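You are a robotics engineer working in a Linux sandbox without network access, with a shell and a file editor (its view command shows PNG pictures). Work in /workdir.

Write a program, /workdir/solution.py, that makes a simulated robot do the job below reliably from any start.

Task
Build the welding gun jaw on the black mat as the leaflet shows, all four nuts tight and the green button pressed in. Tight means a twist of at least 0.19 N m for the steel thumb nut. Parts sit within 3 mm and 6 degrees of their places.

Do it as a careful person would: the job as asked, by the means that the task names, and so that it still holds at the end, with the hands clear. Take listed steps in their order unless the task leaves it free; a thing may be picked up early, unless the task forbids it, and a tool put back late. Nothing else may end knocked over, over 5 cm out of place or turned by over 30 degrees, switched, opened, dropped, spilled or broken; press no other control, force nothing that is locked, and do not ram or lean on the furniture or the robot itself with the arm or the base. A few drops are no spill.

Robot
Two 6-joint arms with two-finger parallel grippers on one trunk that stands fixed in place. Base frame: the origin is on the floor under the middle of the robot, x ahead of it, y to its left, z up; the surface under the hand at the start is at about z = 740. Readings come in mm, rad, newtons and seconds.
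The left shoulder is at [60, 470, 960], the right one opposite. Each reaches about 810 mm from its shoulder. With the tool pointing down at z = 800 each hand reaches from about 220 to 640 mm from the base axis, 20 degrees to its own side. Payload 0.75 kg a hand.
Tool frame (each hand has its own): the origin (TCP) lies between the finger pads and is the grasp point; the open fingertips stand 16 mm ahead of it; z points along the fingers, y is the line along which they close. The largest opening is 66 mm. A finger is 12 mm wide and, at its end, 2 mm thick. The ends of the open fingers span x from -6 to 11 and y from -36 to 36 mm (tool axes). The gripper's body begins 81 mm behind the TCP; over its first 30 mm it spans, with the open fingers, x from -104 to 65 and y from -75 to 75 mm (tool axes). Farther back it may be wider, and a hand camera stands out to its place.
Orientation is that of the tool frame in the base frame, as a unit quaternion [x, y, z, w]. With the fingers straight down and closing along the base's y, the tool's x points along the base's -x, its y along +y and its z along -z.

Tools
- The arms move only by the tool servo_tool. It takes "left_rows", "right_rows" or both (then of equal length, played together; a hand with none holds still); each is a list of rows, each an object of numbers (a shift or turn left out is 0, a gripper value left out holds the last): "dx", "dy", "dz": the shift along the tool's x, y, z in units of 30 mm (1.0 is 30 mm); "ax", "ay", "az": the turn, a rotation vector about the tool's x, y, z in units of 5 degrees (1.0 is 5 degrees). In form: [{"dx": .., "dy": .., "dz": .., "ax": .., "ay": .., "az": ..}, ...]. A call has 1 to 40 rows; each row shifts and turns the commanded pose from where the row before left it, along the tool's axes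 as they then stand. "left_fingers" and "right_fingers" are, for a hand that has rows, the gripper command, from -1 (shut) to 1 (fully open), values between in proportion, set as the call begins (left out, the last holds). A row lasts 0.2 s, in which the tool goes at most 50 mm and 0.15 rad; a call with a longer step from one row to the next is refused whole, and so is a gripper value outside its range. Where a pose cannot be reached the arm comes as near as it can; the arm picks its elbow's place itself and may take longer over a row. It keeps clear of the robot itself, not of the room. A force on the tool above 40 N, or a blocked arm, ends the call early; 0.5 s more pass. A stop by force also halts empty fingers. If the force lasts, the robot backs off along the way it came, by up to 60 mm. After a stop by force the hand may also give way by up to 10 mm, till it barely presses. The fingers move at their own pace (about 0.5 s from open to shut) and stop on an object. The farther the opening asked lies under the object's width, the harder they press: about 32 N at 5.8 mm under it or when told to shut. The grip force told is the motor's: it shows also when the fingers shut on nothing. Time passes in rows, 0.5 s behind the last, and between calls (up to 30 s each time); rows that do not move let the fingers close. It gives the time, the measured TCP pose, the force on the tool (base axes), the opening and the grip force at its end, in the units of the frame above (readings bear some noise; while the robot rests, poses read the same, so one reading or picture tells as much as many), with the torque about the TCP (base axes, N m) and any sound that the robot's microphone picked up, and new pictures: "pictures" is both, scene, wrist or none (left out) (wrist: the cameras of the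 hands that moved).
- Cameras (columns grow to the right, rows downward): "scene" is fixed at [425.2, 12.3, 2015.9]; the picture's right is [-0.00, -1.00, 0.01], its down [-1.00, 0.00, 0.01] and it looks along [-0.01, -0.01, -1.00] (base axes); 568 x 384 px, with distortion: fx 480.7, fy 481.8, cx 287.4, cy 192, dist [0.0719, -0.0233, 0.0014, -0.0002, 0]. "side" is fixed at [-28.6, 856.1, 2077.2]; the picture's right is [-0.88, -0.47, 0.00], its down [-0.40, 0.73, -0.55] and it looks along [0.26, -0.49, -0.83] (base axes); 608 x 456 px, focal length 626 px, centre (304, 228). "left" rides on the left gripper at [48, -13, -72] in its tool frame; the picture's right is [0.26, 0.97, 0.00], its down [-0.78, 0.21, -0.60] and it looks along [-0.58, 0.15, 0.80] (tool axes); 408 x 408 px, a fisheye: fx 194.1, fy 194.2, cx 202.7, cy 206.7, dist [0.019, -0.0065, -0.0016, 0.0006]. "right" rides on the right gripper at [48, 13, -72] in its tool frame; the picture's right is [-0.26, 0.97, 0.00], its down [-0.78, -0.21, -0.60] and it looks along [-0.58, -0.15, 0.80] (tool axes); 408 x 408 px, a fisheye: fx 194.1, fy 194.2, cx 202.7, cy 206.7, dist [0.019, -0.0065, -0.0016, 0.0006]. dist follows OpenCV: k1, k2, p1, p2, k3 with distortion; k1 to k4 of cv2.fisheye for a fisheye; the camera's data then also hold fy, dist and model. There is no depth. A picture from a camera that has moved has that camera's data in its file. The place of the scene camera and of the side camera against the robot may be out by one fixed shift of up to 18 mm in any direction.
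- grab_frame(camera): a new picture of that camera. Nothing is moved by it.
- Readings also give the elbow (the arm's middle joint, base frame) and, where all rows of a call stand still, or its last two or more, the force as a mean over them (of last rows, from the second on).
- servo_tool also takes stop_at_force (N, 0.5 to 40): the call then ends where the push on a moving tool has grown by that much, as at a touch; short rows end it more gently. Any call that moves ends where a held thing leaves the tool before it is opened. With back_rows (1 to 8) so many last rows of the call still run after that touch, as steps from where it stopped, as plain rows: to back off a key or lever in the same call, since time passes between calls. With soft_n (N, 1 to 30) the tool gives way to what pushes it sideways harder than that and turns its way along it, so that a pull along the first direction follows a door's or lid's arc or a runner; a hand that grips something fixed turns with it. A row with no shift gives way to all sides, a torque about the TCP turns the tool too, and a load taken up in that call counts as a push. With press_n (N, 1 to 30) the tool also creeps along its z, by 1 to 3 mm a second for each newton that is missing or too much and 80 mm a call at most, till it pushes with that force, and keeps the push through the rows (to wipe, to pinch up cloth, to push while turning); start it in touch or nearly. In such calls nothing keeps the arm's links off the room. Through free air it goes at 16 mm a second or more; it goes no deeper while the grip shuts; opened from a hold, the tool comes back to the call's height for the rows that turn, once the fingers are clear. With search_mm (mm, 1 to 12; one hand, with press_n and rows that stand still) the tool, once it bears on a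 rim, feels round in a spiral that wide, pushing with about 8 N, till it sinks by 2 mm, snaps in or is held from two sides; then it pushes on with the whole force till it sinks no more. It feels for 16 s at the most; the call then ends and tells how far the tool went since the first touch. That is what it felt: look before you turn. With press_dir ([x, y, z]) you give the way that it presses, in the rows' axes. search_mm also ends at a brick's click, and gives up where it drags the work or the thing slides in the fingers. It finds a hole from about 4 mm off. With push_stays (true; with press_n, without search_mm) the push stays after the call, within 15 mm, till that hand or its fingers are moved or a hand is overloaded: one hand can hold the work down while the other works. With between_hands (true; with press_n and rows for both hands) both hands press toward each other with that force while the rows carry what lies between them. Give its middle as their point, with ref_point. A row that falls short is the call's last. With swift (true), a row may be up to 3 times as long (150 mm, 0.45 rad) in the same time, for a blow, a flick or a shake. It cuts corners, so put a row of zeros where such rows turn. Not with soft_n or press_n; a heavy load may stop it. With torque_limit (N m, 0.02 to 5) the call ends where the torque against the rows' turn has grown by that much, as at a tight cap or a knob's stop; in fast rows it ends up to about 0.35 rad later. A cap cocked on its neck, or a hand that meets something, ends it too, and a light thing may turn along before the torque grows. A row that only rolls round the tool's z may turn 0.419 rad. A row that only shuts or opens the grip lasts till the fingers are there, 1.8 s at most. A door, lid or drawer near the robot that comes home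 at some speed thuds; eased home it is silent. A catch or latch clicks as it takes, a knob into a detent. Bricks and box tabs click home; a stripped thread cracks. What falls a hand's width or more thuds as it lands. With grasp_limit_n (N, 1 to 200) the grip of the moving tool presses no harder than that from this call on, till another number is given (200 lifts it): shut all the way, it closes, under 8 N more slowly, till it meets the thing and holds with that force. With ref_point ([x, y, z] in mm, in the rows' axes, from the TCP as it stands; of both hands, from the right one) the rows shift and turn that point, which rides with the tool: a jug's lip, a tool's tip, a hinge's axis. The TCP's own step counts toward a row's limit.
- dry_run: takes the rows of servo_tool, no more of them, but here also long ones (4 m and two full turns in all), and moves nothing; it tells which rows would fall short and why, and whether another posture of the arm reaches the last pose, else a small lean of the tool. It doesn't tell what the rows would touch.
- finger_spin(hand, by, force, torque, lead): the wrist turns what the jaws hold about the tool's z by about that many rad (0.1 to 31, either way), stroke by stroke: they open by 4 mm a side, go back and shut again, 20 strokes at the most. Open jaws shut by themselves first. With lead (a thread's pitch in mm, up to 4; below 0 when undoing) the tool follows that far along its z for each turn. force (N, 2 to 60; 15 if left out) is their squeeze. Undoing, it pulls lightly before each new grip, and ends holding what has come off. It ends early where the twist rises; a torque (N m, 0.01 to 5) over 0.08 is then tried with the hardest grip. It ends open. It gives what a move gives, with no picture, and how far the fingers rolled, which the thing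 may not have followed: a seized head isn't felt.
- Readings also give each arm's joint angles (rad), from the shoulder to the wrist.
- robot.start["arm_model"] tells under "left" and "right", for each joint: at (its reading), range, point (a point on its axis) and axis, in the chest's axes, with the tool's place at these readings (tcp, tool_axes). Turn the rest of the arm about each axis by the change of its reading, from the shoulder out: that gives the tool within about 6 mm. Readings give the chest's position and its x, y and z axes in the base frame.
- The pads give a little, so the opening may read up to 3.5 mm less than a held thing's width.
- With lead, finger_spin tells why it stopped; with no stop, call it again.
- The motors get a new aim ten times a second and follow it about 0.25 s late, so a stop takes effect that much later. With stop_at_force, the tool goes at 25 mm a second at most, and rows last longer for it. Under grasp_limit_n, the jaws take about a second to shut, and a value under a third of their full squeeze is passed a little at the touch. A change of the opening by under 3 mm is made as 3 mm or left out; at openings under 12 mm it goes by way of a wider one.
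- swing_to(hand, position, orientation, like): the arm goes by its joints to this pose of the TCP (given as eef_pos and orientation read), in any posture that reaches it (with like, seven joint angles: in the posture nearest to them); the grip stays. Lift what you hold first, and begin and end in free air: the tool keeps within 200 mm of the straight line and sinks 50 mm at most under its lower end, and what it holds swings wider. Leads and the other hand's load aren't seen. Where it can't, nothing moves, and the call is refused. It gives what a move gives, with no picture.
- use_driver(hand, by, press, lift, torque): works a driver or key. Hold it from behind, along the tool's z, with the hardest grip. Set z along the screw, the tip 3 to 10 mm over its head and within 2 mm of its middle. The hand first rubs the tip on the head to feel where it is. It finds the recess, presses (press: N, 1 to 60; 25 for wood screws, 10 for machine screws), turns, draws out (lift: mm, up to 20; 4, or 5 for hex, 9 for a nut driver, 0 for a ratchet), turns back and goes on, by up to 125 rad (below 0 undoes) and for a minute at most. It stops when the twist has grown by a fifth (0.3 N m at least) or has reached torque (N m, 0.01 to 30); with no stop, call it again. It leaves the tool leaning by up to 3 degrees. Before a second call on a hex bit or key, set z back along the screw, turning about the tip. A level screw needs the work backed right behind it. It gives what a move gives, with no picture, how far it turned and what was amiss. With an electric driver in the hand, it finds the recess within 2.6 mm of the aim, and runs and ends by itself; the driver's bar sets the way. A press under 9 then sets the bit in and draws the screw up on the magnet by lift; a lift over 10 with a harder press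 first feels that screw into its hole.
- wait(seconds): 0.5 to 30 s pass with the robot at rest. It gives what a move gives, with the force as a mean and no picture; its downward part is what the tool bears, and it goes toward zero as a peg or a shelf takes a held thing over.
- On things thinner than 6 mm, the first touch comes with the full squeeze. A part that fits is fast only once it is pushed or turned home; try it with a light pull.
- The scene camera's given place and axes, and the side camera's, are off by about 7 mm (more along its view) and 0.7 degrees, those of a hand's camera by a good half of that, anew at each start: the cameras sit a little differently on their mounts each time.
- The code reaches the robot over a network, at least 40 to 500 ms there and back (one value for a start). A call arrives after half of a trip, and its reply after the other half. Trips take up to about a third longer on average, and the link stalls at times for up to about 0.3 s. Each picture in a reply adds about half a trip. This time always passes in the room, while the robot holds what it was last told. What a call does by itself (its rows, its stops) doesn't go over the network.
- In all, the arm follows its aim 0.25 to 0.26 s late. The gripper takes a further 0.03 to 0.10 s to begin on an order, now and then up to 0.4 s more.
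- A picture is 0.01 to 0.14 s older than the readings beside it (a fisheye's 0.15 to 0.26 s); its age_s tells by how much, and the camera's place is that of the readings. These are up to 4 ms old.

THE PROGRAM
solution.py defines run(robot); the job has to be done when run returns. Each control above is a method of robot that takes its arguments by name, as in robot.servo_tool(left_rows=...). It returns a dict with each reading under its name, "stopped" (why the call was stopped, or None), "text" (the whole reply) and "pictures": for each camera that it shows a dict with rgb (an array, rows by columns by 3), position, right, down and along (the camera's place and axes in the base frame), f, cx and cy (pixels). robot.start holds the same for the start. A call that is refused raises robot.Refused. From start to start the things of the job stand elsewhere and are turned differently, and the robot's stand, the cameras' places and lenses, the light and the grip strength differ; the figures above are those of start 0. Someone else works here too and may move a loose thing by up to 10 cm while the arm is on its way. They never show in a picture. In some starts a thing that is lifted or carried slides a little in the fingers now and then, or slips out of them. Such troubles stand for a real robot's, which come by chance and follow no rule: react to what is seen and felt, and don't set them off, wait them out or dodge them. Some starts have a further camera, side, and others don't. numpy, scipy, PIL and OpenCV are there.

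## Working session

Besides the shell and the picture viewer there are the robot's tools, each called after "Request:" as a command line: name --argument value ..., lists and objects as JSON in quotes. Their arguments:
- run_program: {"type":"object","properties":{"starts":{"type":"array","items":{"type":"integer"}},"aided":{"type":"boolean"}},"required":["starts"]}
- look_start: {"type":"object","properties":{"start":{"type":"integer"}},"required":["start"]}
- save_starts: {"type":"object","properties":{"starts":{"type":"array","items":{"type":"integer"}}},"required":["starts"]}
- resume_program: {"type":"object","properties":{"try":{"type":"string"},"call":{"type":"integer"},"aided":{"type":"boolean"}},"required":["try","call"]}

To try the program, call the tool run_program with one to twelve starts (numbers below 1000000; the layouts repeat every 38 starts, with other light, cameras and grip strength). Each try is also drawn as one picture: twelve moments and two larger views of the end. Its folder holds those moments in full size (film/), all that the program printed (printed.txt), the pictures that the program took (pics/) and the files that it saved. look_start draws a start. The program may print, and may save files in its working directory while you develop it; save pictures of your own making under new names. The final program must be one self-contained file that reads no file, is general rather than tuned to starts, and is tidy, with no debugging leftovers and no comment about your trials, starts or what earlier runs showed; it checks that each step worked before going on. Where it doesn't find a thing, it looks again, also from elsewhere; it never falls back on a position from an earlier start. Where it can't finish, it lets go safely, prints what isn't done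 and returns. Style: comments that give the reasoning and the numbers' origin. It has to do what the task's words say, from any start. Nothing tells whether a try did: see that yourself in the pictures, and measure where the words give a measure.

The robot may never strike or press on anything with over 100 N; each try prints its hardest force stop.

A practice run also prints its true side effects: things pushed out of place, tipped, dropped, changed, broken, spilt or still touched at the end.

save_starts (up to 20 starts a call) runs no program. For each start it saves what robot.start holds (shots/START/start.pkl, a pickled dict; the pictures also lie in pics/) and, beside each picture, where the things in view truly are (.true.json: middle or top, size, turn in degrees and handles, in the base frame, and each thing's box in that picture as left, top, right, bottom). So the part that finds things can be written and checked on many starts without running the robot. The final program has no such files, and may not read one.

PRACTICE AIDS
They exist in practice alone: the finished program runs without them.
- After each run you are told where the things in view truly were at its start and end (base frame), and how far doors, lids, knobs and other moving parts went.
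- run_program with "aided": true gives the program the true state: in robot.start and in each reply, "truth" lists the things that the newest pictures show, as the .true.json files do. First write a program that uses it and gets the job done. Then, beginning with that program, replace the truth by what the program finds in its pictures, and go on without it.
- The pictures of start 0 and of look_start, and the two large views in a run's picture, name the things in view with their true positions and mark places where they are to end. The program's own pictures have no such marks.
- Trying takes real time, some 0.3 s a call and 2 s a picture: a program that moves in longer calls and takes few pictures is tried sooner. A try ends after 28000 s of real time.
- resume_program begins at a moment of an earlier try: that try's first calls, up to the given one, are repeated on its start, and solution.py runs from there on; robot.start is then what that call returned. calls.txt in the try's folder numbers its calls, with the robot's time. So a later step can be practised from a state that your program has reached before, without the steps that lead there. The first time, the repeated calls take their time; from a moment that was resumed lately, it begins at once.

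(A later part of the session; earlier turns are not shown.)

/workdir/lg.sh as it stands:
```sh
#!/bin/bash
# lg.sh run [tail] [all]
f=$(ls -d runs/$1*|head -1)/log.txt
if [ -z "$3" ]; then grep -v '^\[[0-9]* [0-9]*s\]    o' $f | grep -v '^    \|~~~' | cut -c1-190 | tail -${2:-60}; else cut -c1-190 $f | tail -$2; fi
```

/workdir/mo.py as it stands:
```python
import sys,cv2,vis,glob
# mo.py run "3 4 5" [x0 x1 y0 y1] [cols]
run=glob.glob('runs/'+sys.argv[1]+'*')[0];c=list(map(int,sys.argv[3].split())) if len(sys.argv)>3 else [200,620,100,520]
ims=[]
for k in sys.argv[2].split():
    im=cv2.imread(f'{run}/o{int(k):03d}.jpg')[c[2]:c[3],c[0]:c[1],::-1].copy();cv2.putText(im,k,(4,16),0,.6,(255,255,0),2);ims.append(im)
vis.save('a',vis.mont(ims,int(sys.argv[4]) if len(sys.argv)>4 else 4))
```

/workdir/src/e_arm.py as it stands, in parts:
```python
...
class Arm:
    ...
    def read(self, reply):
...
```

Request:
run_program --starts '[0,20,5,12,29,7]' --aided true

```text
start 0: the program ran to its end; ended at 477 s after 136 calls; force stops 0; side effects: none; picture: runs/036_start0/film.png
truly, at the start (base frame, mm): brown insulating strip middle [347.0, -335.0, 755.0], turned -81.0 degrees; white insulating sleeve middle [719.0, 367.0, 755.0], turned 10.0 degrees; white thrust washer middle [630.0, 337.0, 769.0], turned -90.0 degrees; brown insulating washer middle [630.0, 187.0, 768.0], turned -90.0 degrees; brown insulating strip middle [405.0, -326.0, 755.0], turned -81.0 degrees; white insulating sleeve middle [351.0, 378.0, 773.0], turned 22.0 degrees; white thrust washer middle [630.0, 262.0, 769.0], turned -90.0 degrees; brown insulating washer middle [575.0, 187.0, 768.0], turned -90.0 degrees; straight copper arm middle [383.0, -45.0,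 749.0], turned -106.0 degrees; brass pivot bush middle [394.0, 166.0, 749.0], turned 56.0 degrees; hooked copper arm middle [361.0, 273.0, 749.0], turned -92.0 degrees; small air cylinder middle [467.0, -346.0, 754.0], turned -96.0 degrees; steel link pin middle [660.0, 388.0, 751.0], turned 123.0 degrees; black spacer middle [481.0, 134.0, 749.0], turned 95.0 degrees; blue handle plate middle [617.0, -384.0, 760.0], turned -160.0 degrees; green trigger button middle [671.0, 88.0, 749.0], turned 108.0 degrees
truly, at the end (base frame, mm): brown insulating strip middle [347.0, -335.0, 755.0], turned -81.0 degrees; white insulating sleeve middle [506.0, 70.0, 766.0], turned 8.0 degrees; white thrust washer middle [630.0, 337.0, 769.0], turned -90.0 degrees; brown insulating washer middle [630.0, 187.0, 768.0], turned -90.0 degrees; brown insulating strip middle [405.0, -326.0, 755.0], turned -81.0 degrees; white insulating sleeve middle [506.0, -26.0, 766.0], turned 154.0 degrees; white thrust washer middle [341.0, 34.0, 743.0], turned -135.0 degrees; brown insulating washer middle [575.0, 187.0, 768.0], turned -90.0 degrees; straight copper arm middle [383.0, -45.0, 749.0], turned -106.0 degrees; brass pivot bush middle [556.0, -51.0, 766.0], turned -92.0 degrees; hooked copper arm middle [361.0, 273.0, 749.0], turned -92.0 degrees; small air cylinder middle [467.0, -346.0, 754.0], turned -96.0 degrees; steel link pin middle [660.0, 388.0, 751.0], turned 123.0 degrees; black spacer middle [481.0, 134.0, 749.0], turned 95.0 degrees; blue handle plate middle [617.0, -384.0, 760.0], turned -160.0 degrees; green trigger button middle [671.0, 88.0, 749.0], turned 108.0 degrees
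gave up there is no way to move the white washer
end 477 ['white washer (step 4)', 'brown strip (step 5)', 'straight arm (step 6)'] [0, 0, 0, 0]

start 20: the program ran to its end; ended at 590 s after 180 calls; force stops 0; side effects: none; picture: runs/036_start20/film.png
truly, at the start (base frame, mm): brown insulating strip middle [226.0, -273.0, 755.0], turned -106.0 degrees; white insulating sleeve middle [279.0, 286.0, 755.0], turned -119.0 degrees; white thrust washer middle [480.0, 387.0, 769.0], turned -90.0 degrees; brown insulating washer middle [480.0, 237.0, 768.0], turned -90.0 degrees; brown insulating strip middle [282.0, -289.0, 755.0], turned -106.0 degrees; white insulating sleeve middle [299.0, 436.0, 755.0], turned -7.0 degrees; white thrust washer middle [480.0, 312.0, 769.0], turned -90.0 degrees; brown insulating washer middle [425.0, 237.0, 768.0], turned -90.0 degrees; straight copper arm middle [258.0, -46.0, 749.0], turned -90.0 degrees; brass pivot bush middle [204.0, 187.0, 755.0], turned -133.0 degrees; hooked copper arm middle [230.0, 307.0, 749.0], turned -90.0 degrees; small air cylinder middle [410.0, -259.0, 754.0], turned -172.0 degrees; steel link pin middle [612.0, 260.0, 751.0], turned 177.0 degrees; black spacer middle [441.0, 443.0, 749.0], turned -78.0 degrees; blue handle plate middle [504.0, -394.0, 760.0], turned -17.0 degrees; green trigger button middle [395.0, 486.0, 749.0], turned 76.0 degrees
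truly, at the end (base frame, mm): brown insulating strip middle [226.0, -273.0, 755.0], turned -105.0 degrees; white insulating sleeve middle [356.0, 120.0, 766.0], turned -157.0 degrees; white thrust washer middle [480.0, 387.0, 769.0], turned -90.0 degrees; brown insulating washer middle [480.0, 237.0, 768.0], turned -90.0 degrees; brown insulating strip middle [357.0, 73.0, 754.0], turned 90.0 degrees; white insulating sleeve middle [356.0, 25.0, 766.0], turned -22.0 degrees; white thrust washer middle [405.0, 1.0, 754.0], turned -135.0 degrees; brown insulating washer middle [425.0, 237.0, 768.0], turned -90.0 degrees; straight copper arm middle [365.0, -8.0, 765.0], turned -90.0 degrees; brass pivot bush middle [406.0, 0.0, 766.0], turned 15.0 degrees; hooked copper arm middle [230.0, 308.0, 749.0], turned -91.0 degrees; small air cylinder middle [410.0, -259.0, 754.0], turned -172.0 degrees; steel link pin middle [612.0, 260.0, 751.0], turned 177.0 degrees; black spacer middle [441.0, 443.0, 749.0], turned -78.0 degrees; blue handle plate middle [504.0, -394.0, 760.0], turned -17.0 degrees; green trigger button middle [395.0, 486.0, 749.0], turned 76.0 degrees
gave up there is no way to move the hooked arm
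end 590 ['hooked arm (step 7)', 'white washer (step 8)', 'brown strip (step 9)'] [0, 0, 0, 0]

start 5: the program ran to its end; ended at 437 s after 139 calls; force stops 0; side effects: none; picture: runs/036_start5/film.png
truly, at the start (base frame, mm): brown insulating strip middle [223.0, -327.0, 744.0], turned 16.0 degrees; white insulating sleeve middle [267.0, 387.0, 756.0], turned 122.0 degrees; white thrust washer middle [559.0, 393.0, 769.0], turned -92.0 degrees; brown insulating washer middle [554.0, 243.0, 768.0], turned -92.0 degrees; brown insulating strip middle [322.0, -475.0, 743.0], turned -81.0 degrees; white insulating sleeve middle [624.0, 387.0, 755.0], turned -79.0 degrees; white thrust washer middle [556.0, 318.0, 769.0], turned -92.0 degrees; brown insulating washer middle [499.0, 245.0, 768.0], turned -92.0 degrees; straight copper arm middle [273.0, 36.0, 749.0], turned -90.0 degrees; brass pivot bush middle [516.0, 193.0, 749.0], turned 0.0 degrees; hooked copper arm middle [291.0, 353.0, 749.0], turned -83.0 degrees; small air cylinder middle [314.0, -239.0, 754.0], turned -179.0 degrees; steel link pin middle [453.0, 470.0, 751.0], turned -172.0 degrees; black spacer middle [454.0, 231.0, 767.0], turned 160.0 degrees; blue handle plate middle [496.0, -358.0, 760.0], turned -63.0 degrees; green trigger button middle [559.0, 51.0, 749.0], turned 125.0 degrees
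truly, at the end (base frame, mm): brown insulating strip middle [223.0, -327.0, 744.0], turned 16.0 degrees; white thrust washer middle [559.0, 393.0, 769.0], turned -92.0 degrees; brown insulating washer middle [554.0, 243.0, 768.0], turned -92.0 degrees; brown insulating strip middle [322.0, -475.0, 743.0], turned -81.0 degrees; white insulating sleeve middle [401.0, 114.0, 766.0], turned -106.0 degrees; white thrust washer middle [556.0, 318.0, 769.0], turned -92.0 degrees; brown insulating washer middle [499.0, 245.0, 768.0], turned -92.0 degrees; straight copper arm middle [273.0, 36.0, 749.0], turned -90.0 degrees; brass pivot bush middle [458.0, -3.0, 766.0], turned -28.0 degrees; hooked copper arm middle [291.0, 353.0, 749.0], turned -83.0 degrees; small air cylinder middle [314.0, -239.0, 754.0], turned -179.0 degrees; steel link pin middle [453.0, 470.0, 751.0], turned -172.0 degrees; black spacer middle [454.0, 231.0, 767.0], turned 160.0 degrees; blue handle plate middle [496.0, -358.0, 760.0], turned -63.0 degrees; green trigger button middle [559.0, 51.0, 749.0], turned 125.0 degrees; steel thumb nut middle [266.0, 265.0, 751.0], turned -3.0 degrees
gave up the white sleeve is not where it was; there is no way to move the white sleeve
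end 436 ['white sleeve (step 3)', 'white washer (step 4)', 'brown strip (step 5)'] [0, 0, 0, 0]

start 12: the program ran to its end; ended at 812 s after 282 calls; force stops 0; side effects: gun nut2 on the floor; picture: runs/036_start12/film.png
truly, at the start (base frame, mm): brown insulating strip middle [343.0, -239.0, 755.0], turned -90.0 degrees; white insulating sleeve middle [554.0, 586.0, 755.0], turned 26.0 degrees; white thrust washer middle [616.0, 504.0, 769.0], turned -91.0 degrees; brown insulating washer middle [614.0, 354.0, 768.0], turned -91.0 degrees; brown insulating strip middle [401.0, -239.0, 755.0], turned -90.0 degrees; white insulating sleeve middle [688.0, 512.0, 755.0], turned -16.0 degrees; white thrust washer middle [615.0, 429.0, 769.0], turned -91.0 degrees; brown insulating washer middle [559.0, 355.0, 768.0], turned -91.0 degrees; straight copper arm middle [366.0, 80.0, 749.0], turned -86.0 degrees; brass pivot bush middle [394.0, 541.0, 749.0], turned 91.0 degrees; hooked copper arm middle [365.0, 428.0, 749.0], turned -91.0 degrees; small air cylinder middle [472.0, -210.0, 754.0], turned -93.0 degrees; steel link pin middle [675.0, 290.0, 751.0], turned -65.0 degrees; black spacer middle [516.0, 554.0, 749.0], turned 27.0 degrees; blue handle plate middle [602.0, -180.0, 760.0], turned -171.0 degrees; green trigger button middle [722.0, 358.0, 749.0], turned -36.0 degrees
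truly, at the end (base frame, mm): brown insulating strip middle [343.0, -239.0, 755.0], turned -90.0 degrees; white insulating sleeve middle [505.0, 123.0, 766.0], turned -22.0 degrees; white thrust washer middle [617.0, 504.0, 769.0], turned -91.0 degrees; brown insulating washer middle [614.0, 354.0, 768.0], turned -91.0 degrees; brown insulating strip middle [504.0, 171.0, 754.0], turned -89.0 degrees; white insulating sleeve middle [504.0, 218.0, 767.0], turned -67.0 degrees; white thrust washer middle [555.0, 100.0, 754.0], turned -136.0 degrees; brown insulating washer middle [559.0, 355.0, 768.0], turned -91.0 degrees; straight copper arm middle [513.0, 90.0, 765.0], turned -89.0 degrees; brass pivot bush middle [554.0, 99.0, 766.0], turned -59.0 degrees; hooked copper arm middle [432.0, 595.0, 749.0], turned 23.0 degrees; small air cylinder middle [472.0, -210.0, 754.0], turned -93.0 degrees; steel link pin middle [675.0, 290.0, 751.0], turned -65.0 degrees; black spacer middle [516.0, 554.0, 749.0], turned 27.0 degrees; blue handle plate middle [602.0, -180.0, 760.0], turned -171.0 degrees; green trigger button middle [722.0, 358.0, 749.0], turned -36.0 degrees
gave up the hooked arm is not where it was; the fingers shut to 0 mm on the thumb nut
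end 812 ['hooked arm (step 7)', 'white washer (step 8)', 'brown strip (step 9)'] [0, 0, 0, 0]

start 29: the program ran to its end; ended at 466 s after 155 calls; force stops 0; side effects: none; picture: runs/036_start29/film.png
truly, at the start (base frame, mm): brown insulating strip middle [392.0, -427.0, 755.0], turned -106.0 degrees; white insulating sleeve middle [481.0, 167.0, 773.0], turned 149.0 degrees; white thrust washer middle [630.0, 287.0, 769.0], turned -90.0 degrees; brown insulating washer middle [630.0, 137.0, 768.0], turned -90.0 degrees; brown insulating strip middle [448.0, -444.0, 755.0], turned -106.0 degrees; white insulating sleeve middle [329.0, 4.0, 755.0], turned 42.0 degrees; white thrust washer middle [630.0, 212.0, 769.0], turned -90.0 degrees; brown insulating washer middle [575.0, 137.0, 768.0], turned -90.0 degrees; straight copper arm middle [411.0, -148.0, 749.0], turned -76.0 degrees; brass pivot bush middle [682.0, 344.0, 755.0], turned -85.0 degrees; hooked copper arm middle [355.0, 288.0, 749.0], turned -83.0 degrees; small air cylinder middle [517.0, -437.0, 754.0], turned -86.0 degrees; steel link pin middle [437.0, 64.0, 751.0], turned 33.0 degrees; black spacer middle [686.0, 107.0, 749.0], turned -93.0 degrees; blue handle plate middle [672.0, -474.0, 760.0], turned 82.0 degrees; green trigger button middle [678.0, -100.0, 749.0], turned 174.0 degrees
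truly, at the end (base frame, mm): brown insulating strip middle [392.0, -427.0, 755.0], turned -106.0 degrees; white insulating sleeve middle [515.0, 16.0, 766.0], turned 134.0 degrees; white thrust washer middle [630.0, 287.0, 769.0], turned -90.0 degrees; brown insulating washer middle [630.0, 137.0, 768.0], turned -90.0 degrees; brown insulating strip middle [448.0, -444.0, 755.0], turned -106.0 degrees; white insulating sleeve middle [515.0, 16.0, 796.0], turned 65.0 degrees; white thrust washer middle [630.0, 212.0, 769.0], turned -90.0 degrees; brown insulating washer middle [575.0, 137.0, 768.0], turned -90.0 degrees; straight copper arm middle [411.0, -148.0, 749.0], turned -76.0 degrees; brass pivot bush middle [560.0, -105.0, 766.0], turned -178.0 degrees; hooked copper arm middle [355.0, 288.0, 749.0], turned -83.0 degrees; small air cylinder middle [517.0, -437.0, 754.0], turned -86.0 degrees; steel link pin middle [437.0, 64.0, 751.0], turned 33.0 degrees; black spacer middle [686.0, 107.0, 749.0], turned -93.0 degrees; blue handle plate middle [672.0, -474.0, 760.0], turned 82.0 degrees; green trigger button middle [678.0, -100.0, 749.0], turned 174.0 degrees
gave up the white sleeve is not where it was; there is no way to move the white sleeve
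end 466 ['white sleeve (step 3)', 'white washer (step 4)', 'brown strip (step 5)'] [0, 0, 0, 0]

start 7: the program ran to its end; ended at 1002 s after 351 calls; force stops 0; side effects: none; picture: runs/036_start7/film.png
truly, at the start (base frame, mm): brown insulating strip middle [368.0, -297.0, 755.0], turned -90.0 degrees; white insulating sleeve middle [578.0, 377.0, 773.0], turned 71.0 degrees; white thrust washer middle [630.0, 437.0, 769.0], turned -90.0 degrees; brown insulating washer middle [630.0, 287.0, 768.0], turned -90.0 degrees; brown insulating strip middle [426.0, -297.0, 755.0], turned -90.0 degrees; white insulating sleeve middle [511.0, 423.0, 773.0], turned -95.0 degrees; white thrust washer middle [630.0, 362.0, 769.0], turned -90.0 degrees; brown insulating washer middle [575.0, 287.0, 768.0], turned -90.0 degrees; straight copper arm middle [403.0, -19.0, 749.0], turned -75.0 degrees; brass pivot bush middle [348.0, 357.0, 773.0], turned -156.0 degrees; hooked copper arm middle [384.0, 329.0, 749.0], turned -89.0 degrees; small air cylinder middle [526.0, -245.0, 754.0], turned -115.0 degrees; steel link pin middle [489.0, 229.0, 747.0], turned 173.0 degrees; black spacer middle [354.0, 168.0, 749.0], turned 114.0 degrees; blue handle plate middle [720.0, -283.0, 760.0], turned 143.0 degrees; green trigger button middle [710.0, 397.0, 749.0], turned -130.0 degrees
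truly, at the end (base frame, mm): brown insulating strip middle [463.0, 136.0, 784.0], turned -90.0 degrees; white insulating sleeve middle [463.0, 185.0, 766.0], turned 67.0 degrees; white thrust washer middle [513.0, 64.0, 780.0], turned -164.0 degrees; brown insulating washer middle [630.0, 287.0, 768.0], turned -90.0 degrees; brown insulating strip middle [462.0, 138.0, 754.0], turned -91.0 degrees; white insulating sleeve middle [463.0, 90.0, 766.0], turned -158.0 degrees; white thrust washer middle [512.0, 66.0, 754.0], turned -119.0 degrees; brown insulating washer middle [575.0, 287.0, 768.0], turned -90.0 degrees; straight copper arm middle [469.0, 57.0, 764.0], turned -91.0 degrees; brass pivot bush middle [513.0, 65.0, 766.0], turned 75.0 degrees; hooked copper arm middle [535.0, 27.0, 763.0], turned -90.0 degrees; small air cylinder middle [563.0, 129.0, 765.0], turned -91.0 degrees; steel link pin middle [562.0, 66.0, 769.0], turned -118.0 degrees; black spacer middle [563.0, 190.0, 772.0], turned -122.0 degrees; blue handle plate middle [720.0, -283.0, 760.0], turned 143.0 degrees; green trigger button middle [710.0, 397.0, 749.0], turned -130.0 degrees
gave up there is no way to move the handle plate
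end 1002 ['handle plate (step 13)', 'brown washer (step 14)', 'brown washer (step 15)'] [0, 0, 0, 0]
```

```bash
cd /workdir; ./lg.sh 036_start0 45 | cut -c1-170; echo; ./lg.sh 036_start20 22 | cut -c1-170
```

```text
[83 321s]     TRUE white insulating sleeve [-6.6  2.5 23.3] yaw 8.0 tilt 0 foot/top [ 8.7 38.7]
[83 321s]     TRUE white insulating sleeve [89.4  2.9 23.3] yaw 154.0 tilt 0 foot/top [ 8.7 38.7]
[83 321s] SEAT 3 white washer
[85 331s]   confirm True [630. 255. 768.] [('washer', 197, 0.86, 0)] cpu0.7
[85 331s]   plan NONE cpu0.0
[85 331s]   plan left cost 3.56 tilt 15 q6 -7 open 64 rise 0.0  -> spot [340.  30. 740.] tilt 15 q6 4 open 64 rise 2.9  cpu0.6
[89 341s]   hold w45.4 mid [ 3.71  0.01 14.67]
[90 344s]    track white washer 0.61
[90 344s]   plan left cost 1.26  -> GOAL [340.  30. 740.] tilt 15 q6 3 open 62 rise 2.8  cpu0.0
[96 364s]   confirm True [339.  31. 742.] [('washer', 353, 0.89, 1)] cpu0.3
[96 364s]   plan NONE cpu0.4
[96 364s]   plan NONE cpu1.9
[96 364s]   TROUBLE there is no way to move the white washer
[101 378s]   confirm True [339.  31. 742.] [('washer', 355, 0.89, 1)] cpu0.3
[101 378s]   plan NONE cpu0.4
[101 378s]   plan NONE cpu1.9
[101 378s]   TROUBLE there is no way to move the white washer
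[106 392s]   confirm True [339.  31. 742.] [('washer', 354, 0.9, 1)] cpu0.3
[106 392s]   plan NONE cpu0.5
[106 392s]   plan NONE cpu1.8
[106 392s]   TROUBLE there is no way to move the white washer
[111 406s]   confirm True [339.  31. 742.] [('washer', 352, 0.87, 0)] cpu0.4
[111 406s]   plan NONE cpu0.4
[111 406s]   plan NONE cpu1.9
[111 406s]   TROUBLE there is no way to move the white washer
[116 420s]   confirm True [339.  31. 742.] [('washer', 351, 0.89, 1)] cpu0.4
[116 420s]   plan NONE cpu0.4
[116 420s]   plan NONE cpu1.7
[116 420s]   TROUBLE there is no way to move the white washer
[121 434s]   confirm True [339.  31. 742.] [('washer', 355, 0.86, 0)] cpu0.3
[121 434s]   plan NONE cpu0.4
[121 434s]   plan NONE cpu1.8
[121 434s]   TROUBLE there is no way to move the white washer
[126 447s]   confirm True [339.  31. 742.] [('washer', 352, 0.89, 1)] cpu0.4
[126 447s]   plan NONE cpu0.4
[126 447s]   plan NONE cpu1.8
[126 447s]   TROUBLE there is no way to move the white washer
[131 461s]   confirm True [339.  31. 742.] [('washer', 349, 0.89, 0)] cpu0.4
[131 461s]   plan NONE cpu0.4
[131 461s]   plan NONE cpu1.8
[131 461s]   TROUBLE there is no way to move the white washer
[131 461s]   TROUBLE there is no way to move the white washer
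[131 461s] GAVE UP there is no way to move the white washer
[131 461s] CHECKPOINT fail
[136 477s] DONE ['white washer (step 4)', 'brown strip (step 5)', 'straight arm (step 6)', 'hooked arm (step 7)', 'white washer (step 8)', 'brown strip (step 9)', 'air cy

[150 522s]   plan NONE cpu0.0
[150 522s]   plan NONE cpu0.2
[150 522s]   TROUBLE there is no way to move the hooked arm
[155 534s]   plan NONE cpu0.0
[155 534s]   plan NONE cpu0.2
[155 534s]   TROUBLE there is no way to move the hooked arm
[160 545s]   plan NONE cpu0.0
[160 545s]   plan NONE cpu0.2
[160 545s]   TROUBLE there is no way to move the hooked arm
[165 556s]   plan NONE cpu0.0
[165 556s]   plan NONE cpu0.2
[165 556s]   TROUBLE there is no way to move the hooked arm
[170 567s]   plan NONE cpu0.0
[170 567s]   plan NONE cpu0.2
[170 567s]   TROUBLE there is no way to move the hooked arm
[175 578s]   plan NONE cpu0.0
[175 578s]   plan NONE cpu0.1
[175 578s]   TROUBLE there is no way to move the hooked arm
[175 578s]   TROUBLE there is no way to move the hooked arm
[175 578s] GAVE UP there is no way to move the hooked arm
[175 578s] CHECKPOINT fail
[180 590s] DONE ['hooked arm (step 7)', 'white washer (step 8)', 'brown strip (step 9)', 'air cylinder (step 10)', 'black spacer (step 11)', 'link pin (step 12)', 'handle
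```

```bash
cd /workdir; ./lg.sh 036_start5 200 | grep -v "gate\|TRUE" | cut -c1-900 | uniq | head -50; echo; ./lg.sh 036_start29 200 | grep -v "TRUE" | cut -c1-170 | sed -n 20,70p
```

```text
[28 90s] [('plate', [456, 61, 774]), ('mat', [455, -3, 741]), ('tray', [482, 323, 753]), ('arm', [270, 40, 749]), ('arm', [291, 357, 748]), ('plate', [495, -356, 759]), ('strip', [322, -472,
[28 90s] SEAT 0 brass bush
[30 128s]   confirm True [517. 195. 748.] [('bush', 103, 0.97, 89)] cpu0.4
[30 128s]   plan left cost 3.87 tilt 36 q6 105 open 34 rise 0.0  -> GOAL [455.   2. 751.] tilt 53 q6 62 open 34 rise 18.8  cpu0.2
[30 128s]   plan left cost 3.77 tilt 1 q6 56 open 34 rise 0.0  -> spot [520. 530. 749.] tilt 0 q6 53 open 34 rise 0.0  cpu0.5
[33 137s]   hold w16.6 mid [12.41 -0.02 11.44]
[34 139s]   plan left cost 1.09  -> GOAL [520. 530. 749.] tilt 2 q6 55 open 34 rise 0.0  cpu0.0
[40 155s]   confirm True [509. 541. 750.] [('bush', 137, 0.98, 89)] cpu0.3
[40 155s]   plan left cost 2.55 tilt 50 q6 143 open 34 rise 0.0  -> GOAL [455.   2. 751.] tilt 37 q6 102 open 34 rise 0.0  cpu0.1
[40 155s]   plan left cost 2.55 tilt 50 q6 143 open 34 rise 0.0  -> GOAL [455.   2. 751.] tilt 37 q6 102 open 34 rise 0.0  cpu0.3
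[43 166s]   hold w16.6 mid [-1.15 -0.03 20.04]
[44 168s]   plan left cost 2.16  -> GOAL [455.   2. 751.] tilt 39 q6 99 open 34 rise 0.0  cpu0.0
[49 189s]      wobble
[51 195s]      wobble
[54 202s]   RESULT [ 0.11  0.25 -1.06] z 6.9 tilt 1.2 base [401.67 116.02] -87.0
[54 202s] SEAT 1 white sleeve
[56 215s]   confirm True [626. 389. 755.] [('sleeve', 89, 0.98, 1)] cpu0.4
[56 215s]   plan left cost 1.10 tilt 8 q6 7 open 29 rise 0.0  -> GOAL [402. 116. 750.] tilt 7 q6 -5 open 29 rise 0.0  cpu0.2
[60 224s]   hold w11.2 mid [ 4.75 -0.   16.33]
[61 226s]   plan left cost 1.05  -> GOAL [402. 116. 750.] tilt 7 q6 -5 open 28 rise 0.0  cpu0.0
[67 242s]   RESULT [-0.21 -0.02  0.19] z 8.2 tilt 0.7 base [401.45 115.83] -86.9
[67 242s] SEAT 2 white sleeve
[69 250s]   confirm False [724. 329. 744.] [('washer', 84, 0.36, 3), ('nut', 51, 0.49, 75), ('sleeve', 50, 0.5, 2), ('sleeve', 45, 0.35, 89), ('nut', 44, 0.39, 1)] cpu0.4
[69 250s]   TROUBLE the white sleeve is not where it was
[72 254s]   SEARCH white sleeve [723.54 329.43 755.  ]
[77 270s]   found white sleeve [730. 320. 748.]
[79 278s]   confirm False [730. 320. 748.] [('washer', 89, 0.41, 2), ('sleeve', 47, 0.42, 93), ('nut', 44, 0.36, 179), ('nut', 41, 0.5, 80)] cpu0.4
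[79 278s]   TROUBLE the white sleeve is not where it was
[82 282s]   SEARCH white sleeve [729.98 319.9  755.  ]
[87 298s]   found white sleeve [730. 323. 746.]
[89 306s]   confirm True [737. 325. 747.] [('washer', 59, 0.45, 2), ('sleeve', 48, 0.4, 94), ('nut', 47, 0.38, 178), ('nut', 45, 0.4, 0), ('nut', 41, 0.48, 80)] cpu0.5
[89 306s]   plan NONE cpu0.1
[89 306s]   plan NONE cpu0.3
[89 306s]   TROUBLE there is no way to move the white sleeve
[94 316s]   confirm False [737. 325. 747.] [('washer', 97, 0.41, 2), ('nut', 50, 0.48, 98), ('sleeve', 49, 0.45, 3), ('nut', 45, 0.37, 180), ('sleeve', 40, 0.35, 89)] cpu0.4
[94 316s]   TROUBLE the white sleeve is not where it was
[97 320s]   SEARCH white sleeve [737.39 324.84 755.  ]
[102 335s]   found white sleeve [730. 324. 747.]
[104 343s]   confirm False [730. 324. 747.] [('washer', 77, 0.43, 2), ('nut', 50, 0.43, 94), ('nut', 45, 0.37, 179), ('sleeve', 44, 0.38, 90), ('nut', 43, 0.41, 1)] cpu0.4
[104 343s]   TROUBLE the white sleeve is not where it was
[107 347s]   SEARCH white sleeve [729.55 323.71 755.  ]
[112 363s]   found white sleeve [730. 319. 747.]
[114 371s]   confirm False [730. 319. 747.] [('washer', 71, 0.43, 0), ('nut', 47, 0.43, 2), ('sleeve', 46, 0.44, 90), ('sleeve', 46, 0.48, 2), ('nut', 42, 0.47, 86)] cpu0.4
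[114 371s]   TROUBLE the white sleeve is not where it was
[117 375s]   SEARCH white sleeve [730.1  318.51 755.  ]
[122 391s]   found white sleeve [731. 323. 749.]
[124 399s]   confirm False [731. 323. 749.] [('washer', 74, 0.44, 1), ('nut', 48, 0.36, 179), ('nut', 45, 0.43, 1), ('sleeve', 44, 0.39, 85), ('nut', 42, 0.49, 78)] cpu0.5
[124 399s]   TROUBLE the white sleeve is not where it was
[127 403s]   SEARCH white sleeve [730.53 323.21 755.  ]
[132 419s]   found white sleeve [730. 324. 746.]

[61 220s]   hold w11.8 mid [ 4.26 -0.01 14.77]
[62 222s]    track white sleeve 0.65
[62 222s]   plan left cost 1.39  -> GOAL [510.  22. 750.] tilt 14 q6 0 open 29 rise 0.0  cpu0.0
[63 228s]      gate 62.0 h 77.2 miss [ 0.15  0.02 -0.14 -0.03 -0.43]
[64 230s]      gate 62.0 h 65.7 miss [ 1.54 -1.36  0.06 -0.23 -0.06]
[65 232s]      gate 62.0 h 65.6 miss [ 2.9   0.61  0.43 -0.32 -0.34]
[65 232s]      wobble
[66 236s]      gate 62.0 h 53.8 miss [-0.73 -0.59 -1.15  1.    0.07]
[67 240s]      gate 62.0 h 9.7 miss [-0.65 -0.59 -0.62  0.61  0.18]
[67 240s]      wobble
[68 244s]      gate 62.0 h 9.1 miss [-0.48 -0.3   0.43 -0.49 -0.09]
[70 248s]   TROUBLE the white sleeve does not sit right
[75 259s]   confirm False [509.  23. 769.] [] cpu0.3
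[75 259s]   TROUBLE the white sleeve is not where it was
[78 263s]   SEARCH white sleeve [508.58  22.57 755.  ]
[83 278s]   found white sleeve [781. 144. 745.]
[85 286s]   confirm True [334.   5. 755.] [('sleeve', 95, 0.94, 1)] cpu0.4
[85 286s]   plan left cost 1.41 tilt 16 q6 1 open 29 rise 0.0  -> GOAL [512.  21. 750.] tilt 15 q6 0 open 29 rise 0.0  cpu0.1
[88 294s]   hold w11.6 mid [ 5.97 -0.   15.51]
[89 296s]   plan left cost 1.39  -> GOAL [512.  21. 750.] tilt 14 q6 1 open 29 rise 0.0  cpu0.0
[90 300s]      gate 62.0 h 79.5 miss [-0.5  -0.04  0.24 -0.22  0.2 ]
[91 302s]      gate 62.0 h 63.9 miss [-0.85 -0.46 -0.05  0.01 -0.19]
[92 305s]      gate 62.0 h 54.6 miss [-0.27 -1.69  0.37 -0.27  0.24]
[93 308s]    track white sleeve 0.52
[93 308s]      gate 62.0 h 30.8 miss [-0.23 -0.55 -1.22 -0.24  0.16]
[93 308s]      wobble
[94 312s]    track white sleeve 0.52
[94 312s]      gate 62.0 h 29.6 miss [-1.63 -1.88 -1.69  1.57  0.66]
[95 318s]    track white sleeve 0.60
[95 318s]      gate 62.0 h 31.3 miss [-1.42 -1.87 -2.67  2.1   0.58]
[95 318s]      wobble
[96 322s]    track white sleeve 0.59
[96 322s]      gate 62.0 h 32.0 miss [-2.65  0.51 -1.65  0.83 -0.07]
[98 326s]   RESULT [-0.29  0.12  1.53] z 9.5 tilt 0.4 base [518.97  17.25] -91.9
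[98 326s] SEAT 2 white sleeve
[100 334s]   confirm False [781. 144. 745.] [('washer', 71, 0.31, 1)] cpu0.3
[100 334s]   TROUBLE the white sleeve is not where it was
[103 338s]   SEARCH white sleeve [780.62 144.33 755.  ]
[108 352s]   found white sleeve [770. 160. 748.]
[110 359s]   confirm False [770. 160. 748.] [('washer', 76, 0.3, 2), ('sleeve', 47, 0.44, 93)] cpu0.4
[110 359s]   TROUBLE the white sleeve is not where it was
[113 363s]   SEARCH white sleeve [769.64 159.95 755.  ]
[118 379s]   found white sleeve [771. 170. 746.]
[120 386s]   confirm False [771. 170. 746.] [('washer', 94, 0.3, 4)] cpu0.4
[120 386s]   TROUBLE the white sleeve is not where it was
[123 390s]   SEARCH white sleeve [771.48 169.98 755.  ]
[128 406s]   found white sleeve [755. 183. 747.]
[130 413s]   confirm True [756. 183. 747.] [('sleeve', 58, 0.42, 93), ('washer', 54, 0.27, 2), ('nut', 41, 0.31, 3)] cpu0.4
[130 413s]   plan NONE cpu0.1
[130 413s]   plan NONE cpu0.3
[130 413s]   TROUBLE there is no way to move the white sleeve
```

```bash
cd /workdir; ./lg.sh 036_start12 400 | grep -v "TRUE" | cut -c1-170 | awk '/SEAT 5/{f=1} f' | head -70; grep -h "LACK" runs/036_start*/log.txt | cut -c1-1200
```

```text
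[149 466s] SEAT 5 straight arm
[153 481s]   confirm True [369. 153. 767.] [('nut', 74, 0.81, 1), ('nut', 56, 0.57, 35), ('nut', 52, 0.49, 149), ('nut', 44, 0.43, 70), ('nut', 38, 0.57, 87)] cpu0.7
[153 481s]   plan left cost 1.06 tilt 1 q6 0 open 40 rise 0.0  -> GOAL [410. 260. 740.] tilt 0 q6 -1 open 40 rise 0.0  cpu0.2
[156 490s]   hold w23.6 mid [ 2.11 -0.01 11.2 ]
[157 492s]   plan left cost 1.06  -> GOAL [410. 260. 740.] tilt 0 q6 -1 open 41 rise 0.0  cpu0.0
[163 507s]   plan left cost 1.18 tilt 7 q6 41 open 46 rise 0.0  -> GOAL [508. 215. 757.] tilt 7 q6 56 open 46 rise 0.0  cpu0.0
[167 515s]   hold w29.6 mid [-16.13   4.29  14.78]
[168 517s]   plan left cost 1.13  -> GOAL [508. 215. 757.] tilt 8 q6 56 open 47 rise 0.0  cpu0.0
[169 521s]      gate 38.0 h 81.3 miss [ 2.61 -0.12 -0.07 -0.22  0.42]
[170 523s]      gate 38.0 h 67.1 miss [ 0.41  0.96 -0.57  0.08 -0.2 ]
[171 526s]      gate 38.0 h 40.5 miss [ 0.44 -0.29 -0.1  -0.07 -0.17]
[172 528s]      gate 38.0 h 30.8 miss [-0.33 -1.24  0.26 -0.08  0.05]
[173 530s]      gate 38.0 h 14.8 miss [ 0.83  0.82  0.13 -0.01  0.11]
[175 534s]   RESULT [0.19 0.55 0.86] z 20.2 tilt 3.0 base [508.11 215.1 ] -90.0
[175 534s] SEAT 6 hooked arm
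[179 551s]   confirm True [396. 464. 750.] [('nut', 20, 0.34, 128), ('pin', 18, 0.43, 84), ('pin', 16, 0.26, 82), ('nut', 14, 0.41, 58), ('nut', 12, 0.34, 83)] cpu0.7
[179 551s]   plan left cost 1.37 tilt 3 q6 -1 open 40 rise 0.0  -> GOAL [387. 617. 752.] tilt 38 q6 -38 open 40 rise 0.0  cpu0.2
[180 555s]    track thumb nut 0.52
[182 560s]   hold w21.8 mid [ 3.7   0.01 13.77]
[183 562s]    track thumb nut 0.54
[183 562s]   plan left cost 1.18  -> GOAL [387. 617. 752.] tilt 34 q6 -40 open 39 rise 0.0  cpu0.0
[184 569s]    REPLY servo_tool None heard: thud, thud
[184 569s]    track thumb nut 0.47
[189 583s]    track hooked arm 0.00
[189 583s]   TROUBLE the hooked arm is not where it was
[192 587s]   SEARCH hooked arm [368.88 428.68 755.  ]
[197 604s]   found hooked arm [435. 594. 749.]
[201 619s]   confirm True [385. 603. 756.] [('nut', 26, 0.37, 129), ('nut', 19, 0.35, 70), ('nut', 16, 0.38, 94), ('pin', 15, 0.53, 81), ('pin', 14, 0.48, 89)] cpu0.8
[201 619s]   plan left cost 1.25 tilt 7 q6 -4 open 40 rise 0.0  -> GOAL [425. 675. 752.] tilt 30 q6 -58 open 40 rise 0.0  cpu0.2
[202 623s]    track thumb nut 0.57
[205 629s]   TROUBLE the fingers shut to 0 mm on the thumb nut
[213 648s]   confirm True [385. 603. 756.] [('nut', 21, 0.38, 131), ('pin', 15, 0.59, 65), ('pin', 13, 0.54, 96), ('nut', 11, 0.3, 85), ('nut', 11, 0.3, 61)] cpu0.6
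[213 648s]   plan left cost 1.27 tilt 8 q6 -5 open 40 rise 0.0  -> GOAL [425. 675. 752.] tilt 30 q6 -58 open 40 rise 0.0  cpu0.2
[214 652s]    track thumb nut 0.55
[216 656s]   TROUBLE the fingers shut to 0 mm on the thumb nut
[224 676s]   confirm True [385. 603. 756.] [('nut', 24, 0.41, 131), ('pin', 14, 0.54, 62), ('pin', 13, 0.51, 92), ('nut', 12, 0.36, 66), ('nut', 11, 0.29, 81)] cpu0.7
[224 676s]   plan left cost 1.27 tilt 8 q6 -5 open 40 rise 0.0  -> GOAL [425. 675. 752.] tilt 30 q6 -58 open 40 rise 0.0  cpu0.2
[225 680s]    track thumb nut 0.56
[228 685s]   TROUBLE the fingers shut to 0 mm on the thumb nut
[236 705s]   confirm True [386. 603. 756.] [('nut', 27, 0.41, 128), ('pin', 14, 0.54, 86), ('pin', 13, 0.54, 93), ('nut', 11, 0.28, 84), ('nut', 8, 0.29, 62)] cpu0.7
[236 705s]   plan left cost 1.27 tilt 8 q6 -5 open 40 rise 0.0  -> GOAL [425. 675. 752.] tilt 30 q6 -58 open 40 rise 0.0  cpu0.2
[237 709s]    track thumb nut 0.55
[240 714s]   TROUBLE the fingers shut to 0 mm on the thumb nut
[248 734s]   confirm True [386. 603. 756.] [('nut', 25, 0.43, 129), ('pin', 15, 0.47, 84), ('pin', 12, 0.57, 95), ('nut', 12, 0.32, 82), ('nut', 8, 0.36, 58)] cpu0.7
[248 734s]   plan left cost 1.26 tilt 8 q6 -7 open 40 rise 0.0  -> GOAL [425. 675. 752.] tilt 30 q6 -58 open 40 rise 0.0  cpu0.2
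[249 738s]    track thumb nut 0.59
[252 744s]   TROUBLE the fingers shut to 0 mm on the thumb nut
[260 763s]   confirm True [386. 603. 755.] [('nut', 22, 0.4, 131), ('nut', 14, 0.35, 61), ('pin', 13, 0.49, 93)] cpu0.5
[260 763s]   plan left cost 1.27 tilt 1 q6 -5 open 40 rise 0.0  -> GOAL [425. 675. 752.] tilt 38 q6 -49 open 40 rise 0.0  cpu0.2
[261 767s]    track thumb nut 0.63
[264 772s]   TROUBLE the fingers shut to 0 mm on the thumb nut
[272 793s]   confirm True [386. 603. 755.] [('nut', 28, 0.36, 126), ('nut', 14, 0.32, 86), ('nut', 13, 0.32, 62)] cpu0.7
[272 793s]   plan left cost 1.24 tilt 6 q6 -5 open 40 rise 0.0  -> GOAL [425. 675. 752.] tilt 30 q6 -58 open 40 rise 0.0  cpu0.2
[273 796s]    track thumb nut 0.55
[276 802s]   TROUBLE the fingers shut to 0 mm on the thumb nut
[277 803s]   TROUBLE the hooked arm is not where it was; the fingers shut to 0 mm on the thumb nut
[277 803s] GAVE UP the hooked arm is not where it was; the fingers shut to 0 mm on the thumb nut
[277 803s] CHECKPOINT fail
[282 812s] DONE ['hooked arm (step 7)', 'white washer (step 8)', 'brown strip (step 9)', 'air cylinder (step 10)', 'black spacer (step 11)', 'link pin (step 12)', 'handle
[28 98s] [('plate', [553, 2, 774]), ('mat', [552, -62, 741]), ('tray', [555, 256, 753]), ('arm', [377, -46, 749]), ('arm', [360, 272, 748]), ('plate', [610, -391, 759]), ('strip', [399, -331, 755]), ('strip', [341, -340, 755]), ('cylinder', [461, -351, 754]), ('rack', [368, -336, 746]), ('leaflet', [810, -55, 869]), ('washer', [632, 331, 767]), ('bush', [393, 162, 748]), ('washer', [631, 255, 768]), ('nut', [449, 25, 748]), ('spacer', [480, 129, 749]), ('sleeve', [352, 375, 773]), ('washer', [575, 181, 767]), ('nut', [638, 423, 747]), ('nut', [729, 220, 747]), ('washer', [630, 180, 767]), ('button', [670, 80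, 748]), ('nut', [390, 306, 745]), ('sleeve', [721, 359, 755]), ('pin', [662, 381, 751])] LACK []
[28 94s] [('plate', [561, 154, 774]), ('mat', [559, 91, 741]), ('tray', [544, 429, 753]), ('arm', [368, 78, 749]), ('arm', [371, 429, 749]), ('plate', [602, -185, 759]), ('strip', [343, -242, 755]), ('strip', [401, -242, 755]), ('cylinder', [473, -214, 754]), ('rack', [371, -242, 746]), ('leaflet', [834, 41, 869]), ('bush', [401, 541, 749]), ('nut', [319, 316, 748]), ('nut', [370, 153, 766]), ('washer', [620, 502, 770]), ('washer', [564, 352, 768]), ('nut', [693, 227, 746]), ('spacer', [521, 552, 751]), ('washer', [622, 427, 767]), ('sleeve', [559, 585, 756]), ('washer', [621, 350, 767]), ('button', [730, 353, 746]), ('pin', [682, 285, 750]), ('sleeve', [693, 508, 754]), ('nut', [400, 465, 750])] LACK []
[28 97s] [('plate', [410, 59, 774]), ('mat', [408, -5, 741]), ('tray', [409, 312, 753]), ('arm', [258, -45, 749]), ('arm', [234, 310, 749]), ('plate', [506, -395, 759]), ('strip', [284, -289, 755]), ('strip', [228, -274, 755]), ('cylinder', [413, -261, 754]), ('rack', [256, -281, 746]), ('leaflet', [690, -5, 869]), ('washer', [485, 387, 769]), ('nut', [373, 298, 766]), ('nut', [331, 481, 748]), ('washer', [429, 237, 768]), ('nut', [293, 142, 748]), ('nut', [402, 190, 748]), ('washer', [485, 312, 768]), ('button', [400, 487, 754]), ('spacer', [446, 443, 749]), ('sleeve', [283, 287, 755]), ('bush', [208, 188, 755]), ('sleeve', [304, 437, 755]), ('washer', [484, 237, 768]), ('pin', [617, 260, 751])] LACK []
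[28 90s] [('plate', [561, -41, 774]), ('mat', [560, -105, 741]), ('tray', [560, 216, 753]), ('arm', [357, 293, 749]), ('plate', [675, -474, 759]), ('strip', [453, -443, 755]), ('strip', [397, -427, 755]), ('cylinder', [522, -437, 754]), ('arm', [412, -148, 749]), ('rack', [424, -435, 746]), ('leaflet', [824, -85, 869]), ('washer', [636, 291, 767]), ('washer', [638, 214, 765]), ('nut', [427, 117, 749]), ('sleeve', [333, 5, 754]), ('nut', [410, -27, 752]), ('sleeve', [486, 168, 772]), ('nut', [493, 234, 764]), ('washer', [580, 139, 768]), ('button', [683, -100, 748]), ('washer', [637, 138, 766]), ('pin', [441, 66, 752]), ('bush', [688, 348, 755]), ('nut', [642, 354, 747]), ('spacer', [693, 108, 746])] LACK []
[28 90s] [('plate', [456, 61, 774]), ('mat', [455, -3, 741]), ('tray', [482, 323, 753]), ('arm', [270, 40, 749]), ('arm', [291, 357, 748]), ('plate', [495, -356, 759]), ('strip', [322, -472, 743]), ('strip', [221, -324, 744]), ('cylinder', [314, -237, 753]), ('rack', [273, -317, 745]), ('leaflet', [748, 77, 869]), ('washer', [560, 395, 768]), ('nut', [389, 490, 749]), ('washer', [557, 320, 768]), ('bush', [517, 196, 748]), ('nut', [554, 451, 748]), ('nut', [259, 484, 748]), ('washer', [555, 245, 768]), ('button', [560, 52, 748]), ('pin', [455, 473, 752]), ('nut', [317, 398, 748]), ('sleeve', [625, 389, 755]), ('sleeve', [724, 329, 744]), ('washer', [499, 247, 769])] LACK ['black spacer']
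[28 86s] [('plate', [558, 109, 774]), ('mat', [556, 45, 741]), ('tray', [557, 364, 753]), ('arm', [399, -14, 749]), ('arm', [385, 333, 748]), ('plate', [720, -283, 759]), ('strip', [427, -296, 755]), ('strip', [369, -296, 755]), ('cylinder', [529, -245, 754]), ('rack', [397, -296, 746]), ('leaflet', [820, 65, 869]), ('nut', [358, -90, 748]), ('bush', [349, 358, 773]), ('nut', [560, 549, 749]), ('spacer', [355, 169, 750]), ('nut', [382, 59, 766]), ('washer', [633, 364, 767]), ('sleeve', [513, 425, 773]), ('washer', [578, 288, 767]), ('washer', [634, 439, 767]), ('washer', [634, 288, 766]), ('nut', [667, 505, 747]), ('button', [715, 398, 746]), ('sleeve', [416, 374, 745]), ('pin', [490, 230, 746])] LACK []
```

View /workdir/runs/036_start12/film.png

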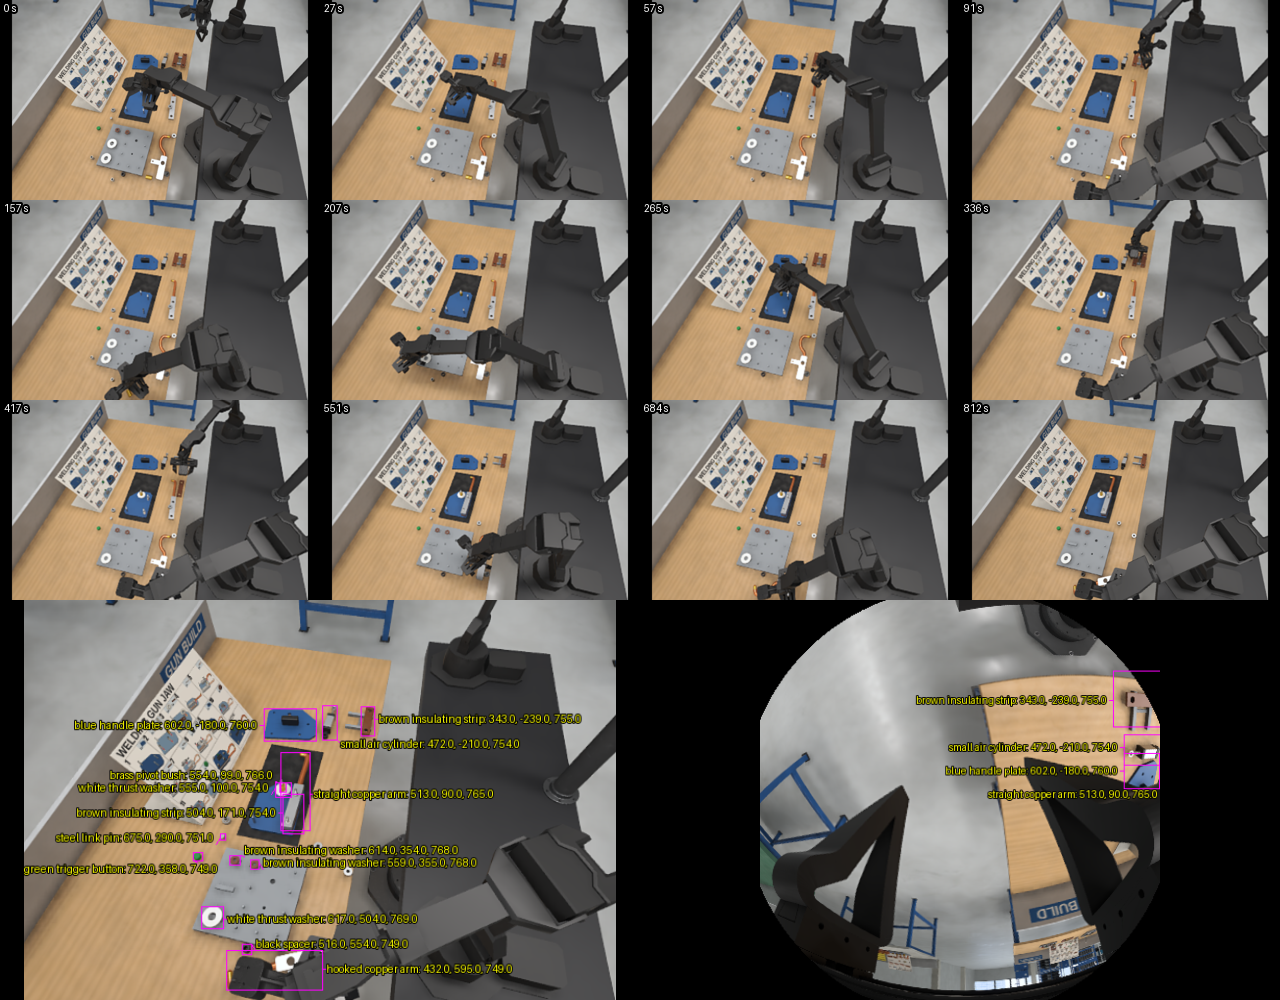

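```bash
cd /workdir; ./lg.sh 036_start12 900 all | awk '/SEAT 6/{f=1} f' | head -24 | cut -c1-110; python3 - <<'E'
import subprocess,re
t=open('/workdir/runs/036_start12/log.txt').read().split('SEAT 6')[1]
n=re.findall(r' o(\d+) ',t)[:8];print(n)
subprocess.run(['python3','mo.py','036_start12',' '.join(n),'150 700 60 560','4'])
E
```

```text
[175 534s] SEAT 6 hooked arm
[176 540s]    o102 l 0.78 s1.9 n5 F[ 4.2  -0.25 -1.44] w65.6 z847 cpu0.1
[177 545s]    o103 l 0.77 s3.5 n4 F[ 0.96  0.35 -2.93] w65.6 z851 cpu0.0
[178 547s]    o104 l 0.77 s1.9 n2 F[-3.86  0.04  1.34] w65.6 z811 cpu0.0
[179 551s]    o105 l 0.76 s2.6 n4 F[ 1.05 -0.53  0.97] w65.6 z810 cpu0.1
[179 551s]   confirm True [396. 464. 750.] [('nut', 20, 0.34, 128), ('pin', 18, 0.43, 84), ('pin', 16, 0.26, 8
[179 551s]   plan left cost 1.37 tilt 3 q6 -1 open 40 rise 0.0  -> GOAL [387. 617. 752.] tilt 38 q6 -38 open 4
[180 555s]    o106 l 0.78 s2.8 n2 F[-4.41  0.53  0.89] w39.6 z798 cpu0.0
[180 555s]    track thumb nut 0.52
[181 558s]    o107 l 0.66 s1.8 n3 F[-3.72  0.37  1.96] w39.6 z762 cpu0.0
[182 560s]   hold w21.8 mid [ 3.7   0.01 13.77]
[183 562s]    track thumb nut 0.54
[183 562s]    o108 l 0.69 s2.4 n2 F[-0.81 -0.01 -5.26] w21.8 z796 cpu0.0
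[183 562s]   plan left cost 1.18  -> GOAL [387. 617. 752.] tilt 34 q6 -40 open 39 rise 0.0  cpu0.0
[184 569s]    REPLY servo_tool None heard: thud, thud
[184 569s]    track thumb nut 0.47
[184 569s]    o109 l False F[-3.06 -1.46  1.64] w21.8 z779 cpu0.1
[188 578s]    o110 l 0.78 s3.0 n4 F[ 4.33 -0.97 -2.02] w65.8 z848 cpu0.0
[189 583s]    o111 l 0.75 s1.8 n5 F[ 0.92 -0.48 -2.38] w65.8 z850 cpu0.1
[189 583s]    track hooked arm 0.00
[189 583s]   TROUBLE the hooked arm is not where it was
[192 587s]    o112 l 0.79 s1.2 n5 F[ 0.05 -0.64 -3.73] w65.8 z855 cpu0.0
[192 587s]   SEARCH hooked arm [368.88 428.68 755.  ]
[193 591s]    o113 l 0.88 s2.4 n2 F[ 3.63 -1.19 -1.35] w65.8 z878 cpu0.0
['102', '103', '104', '105', '106', '107', '108', '109']
```

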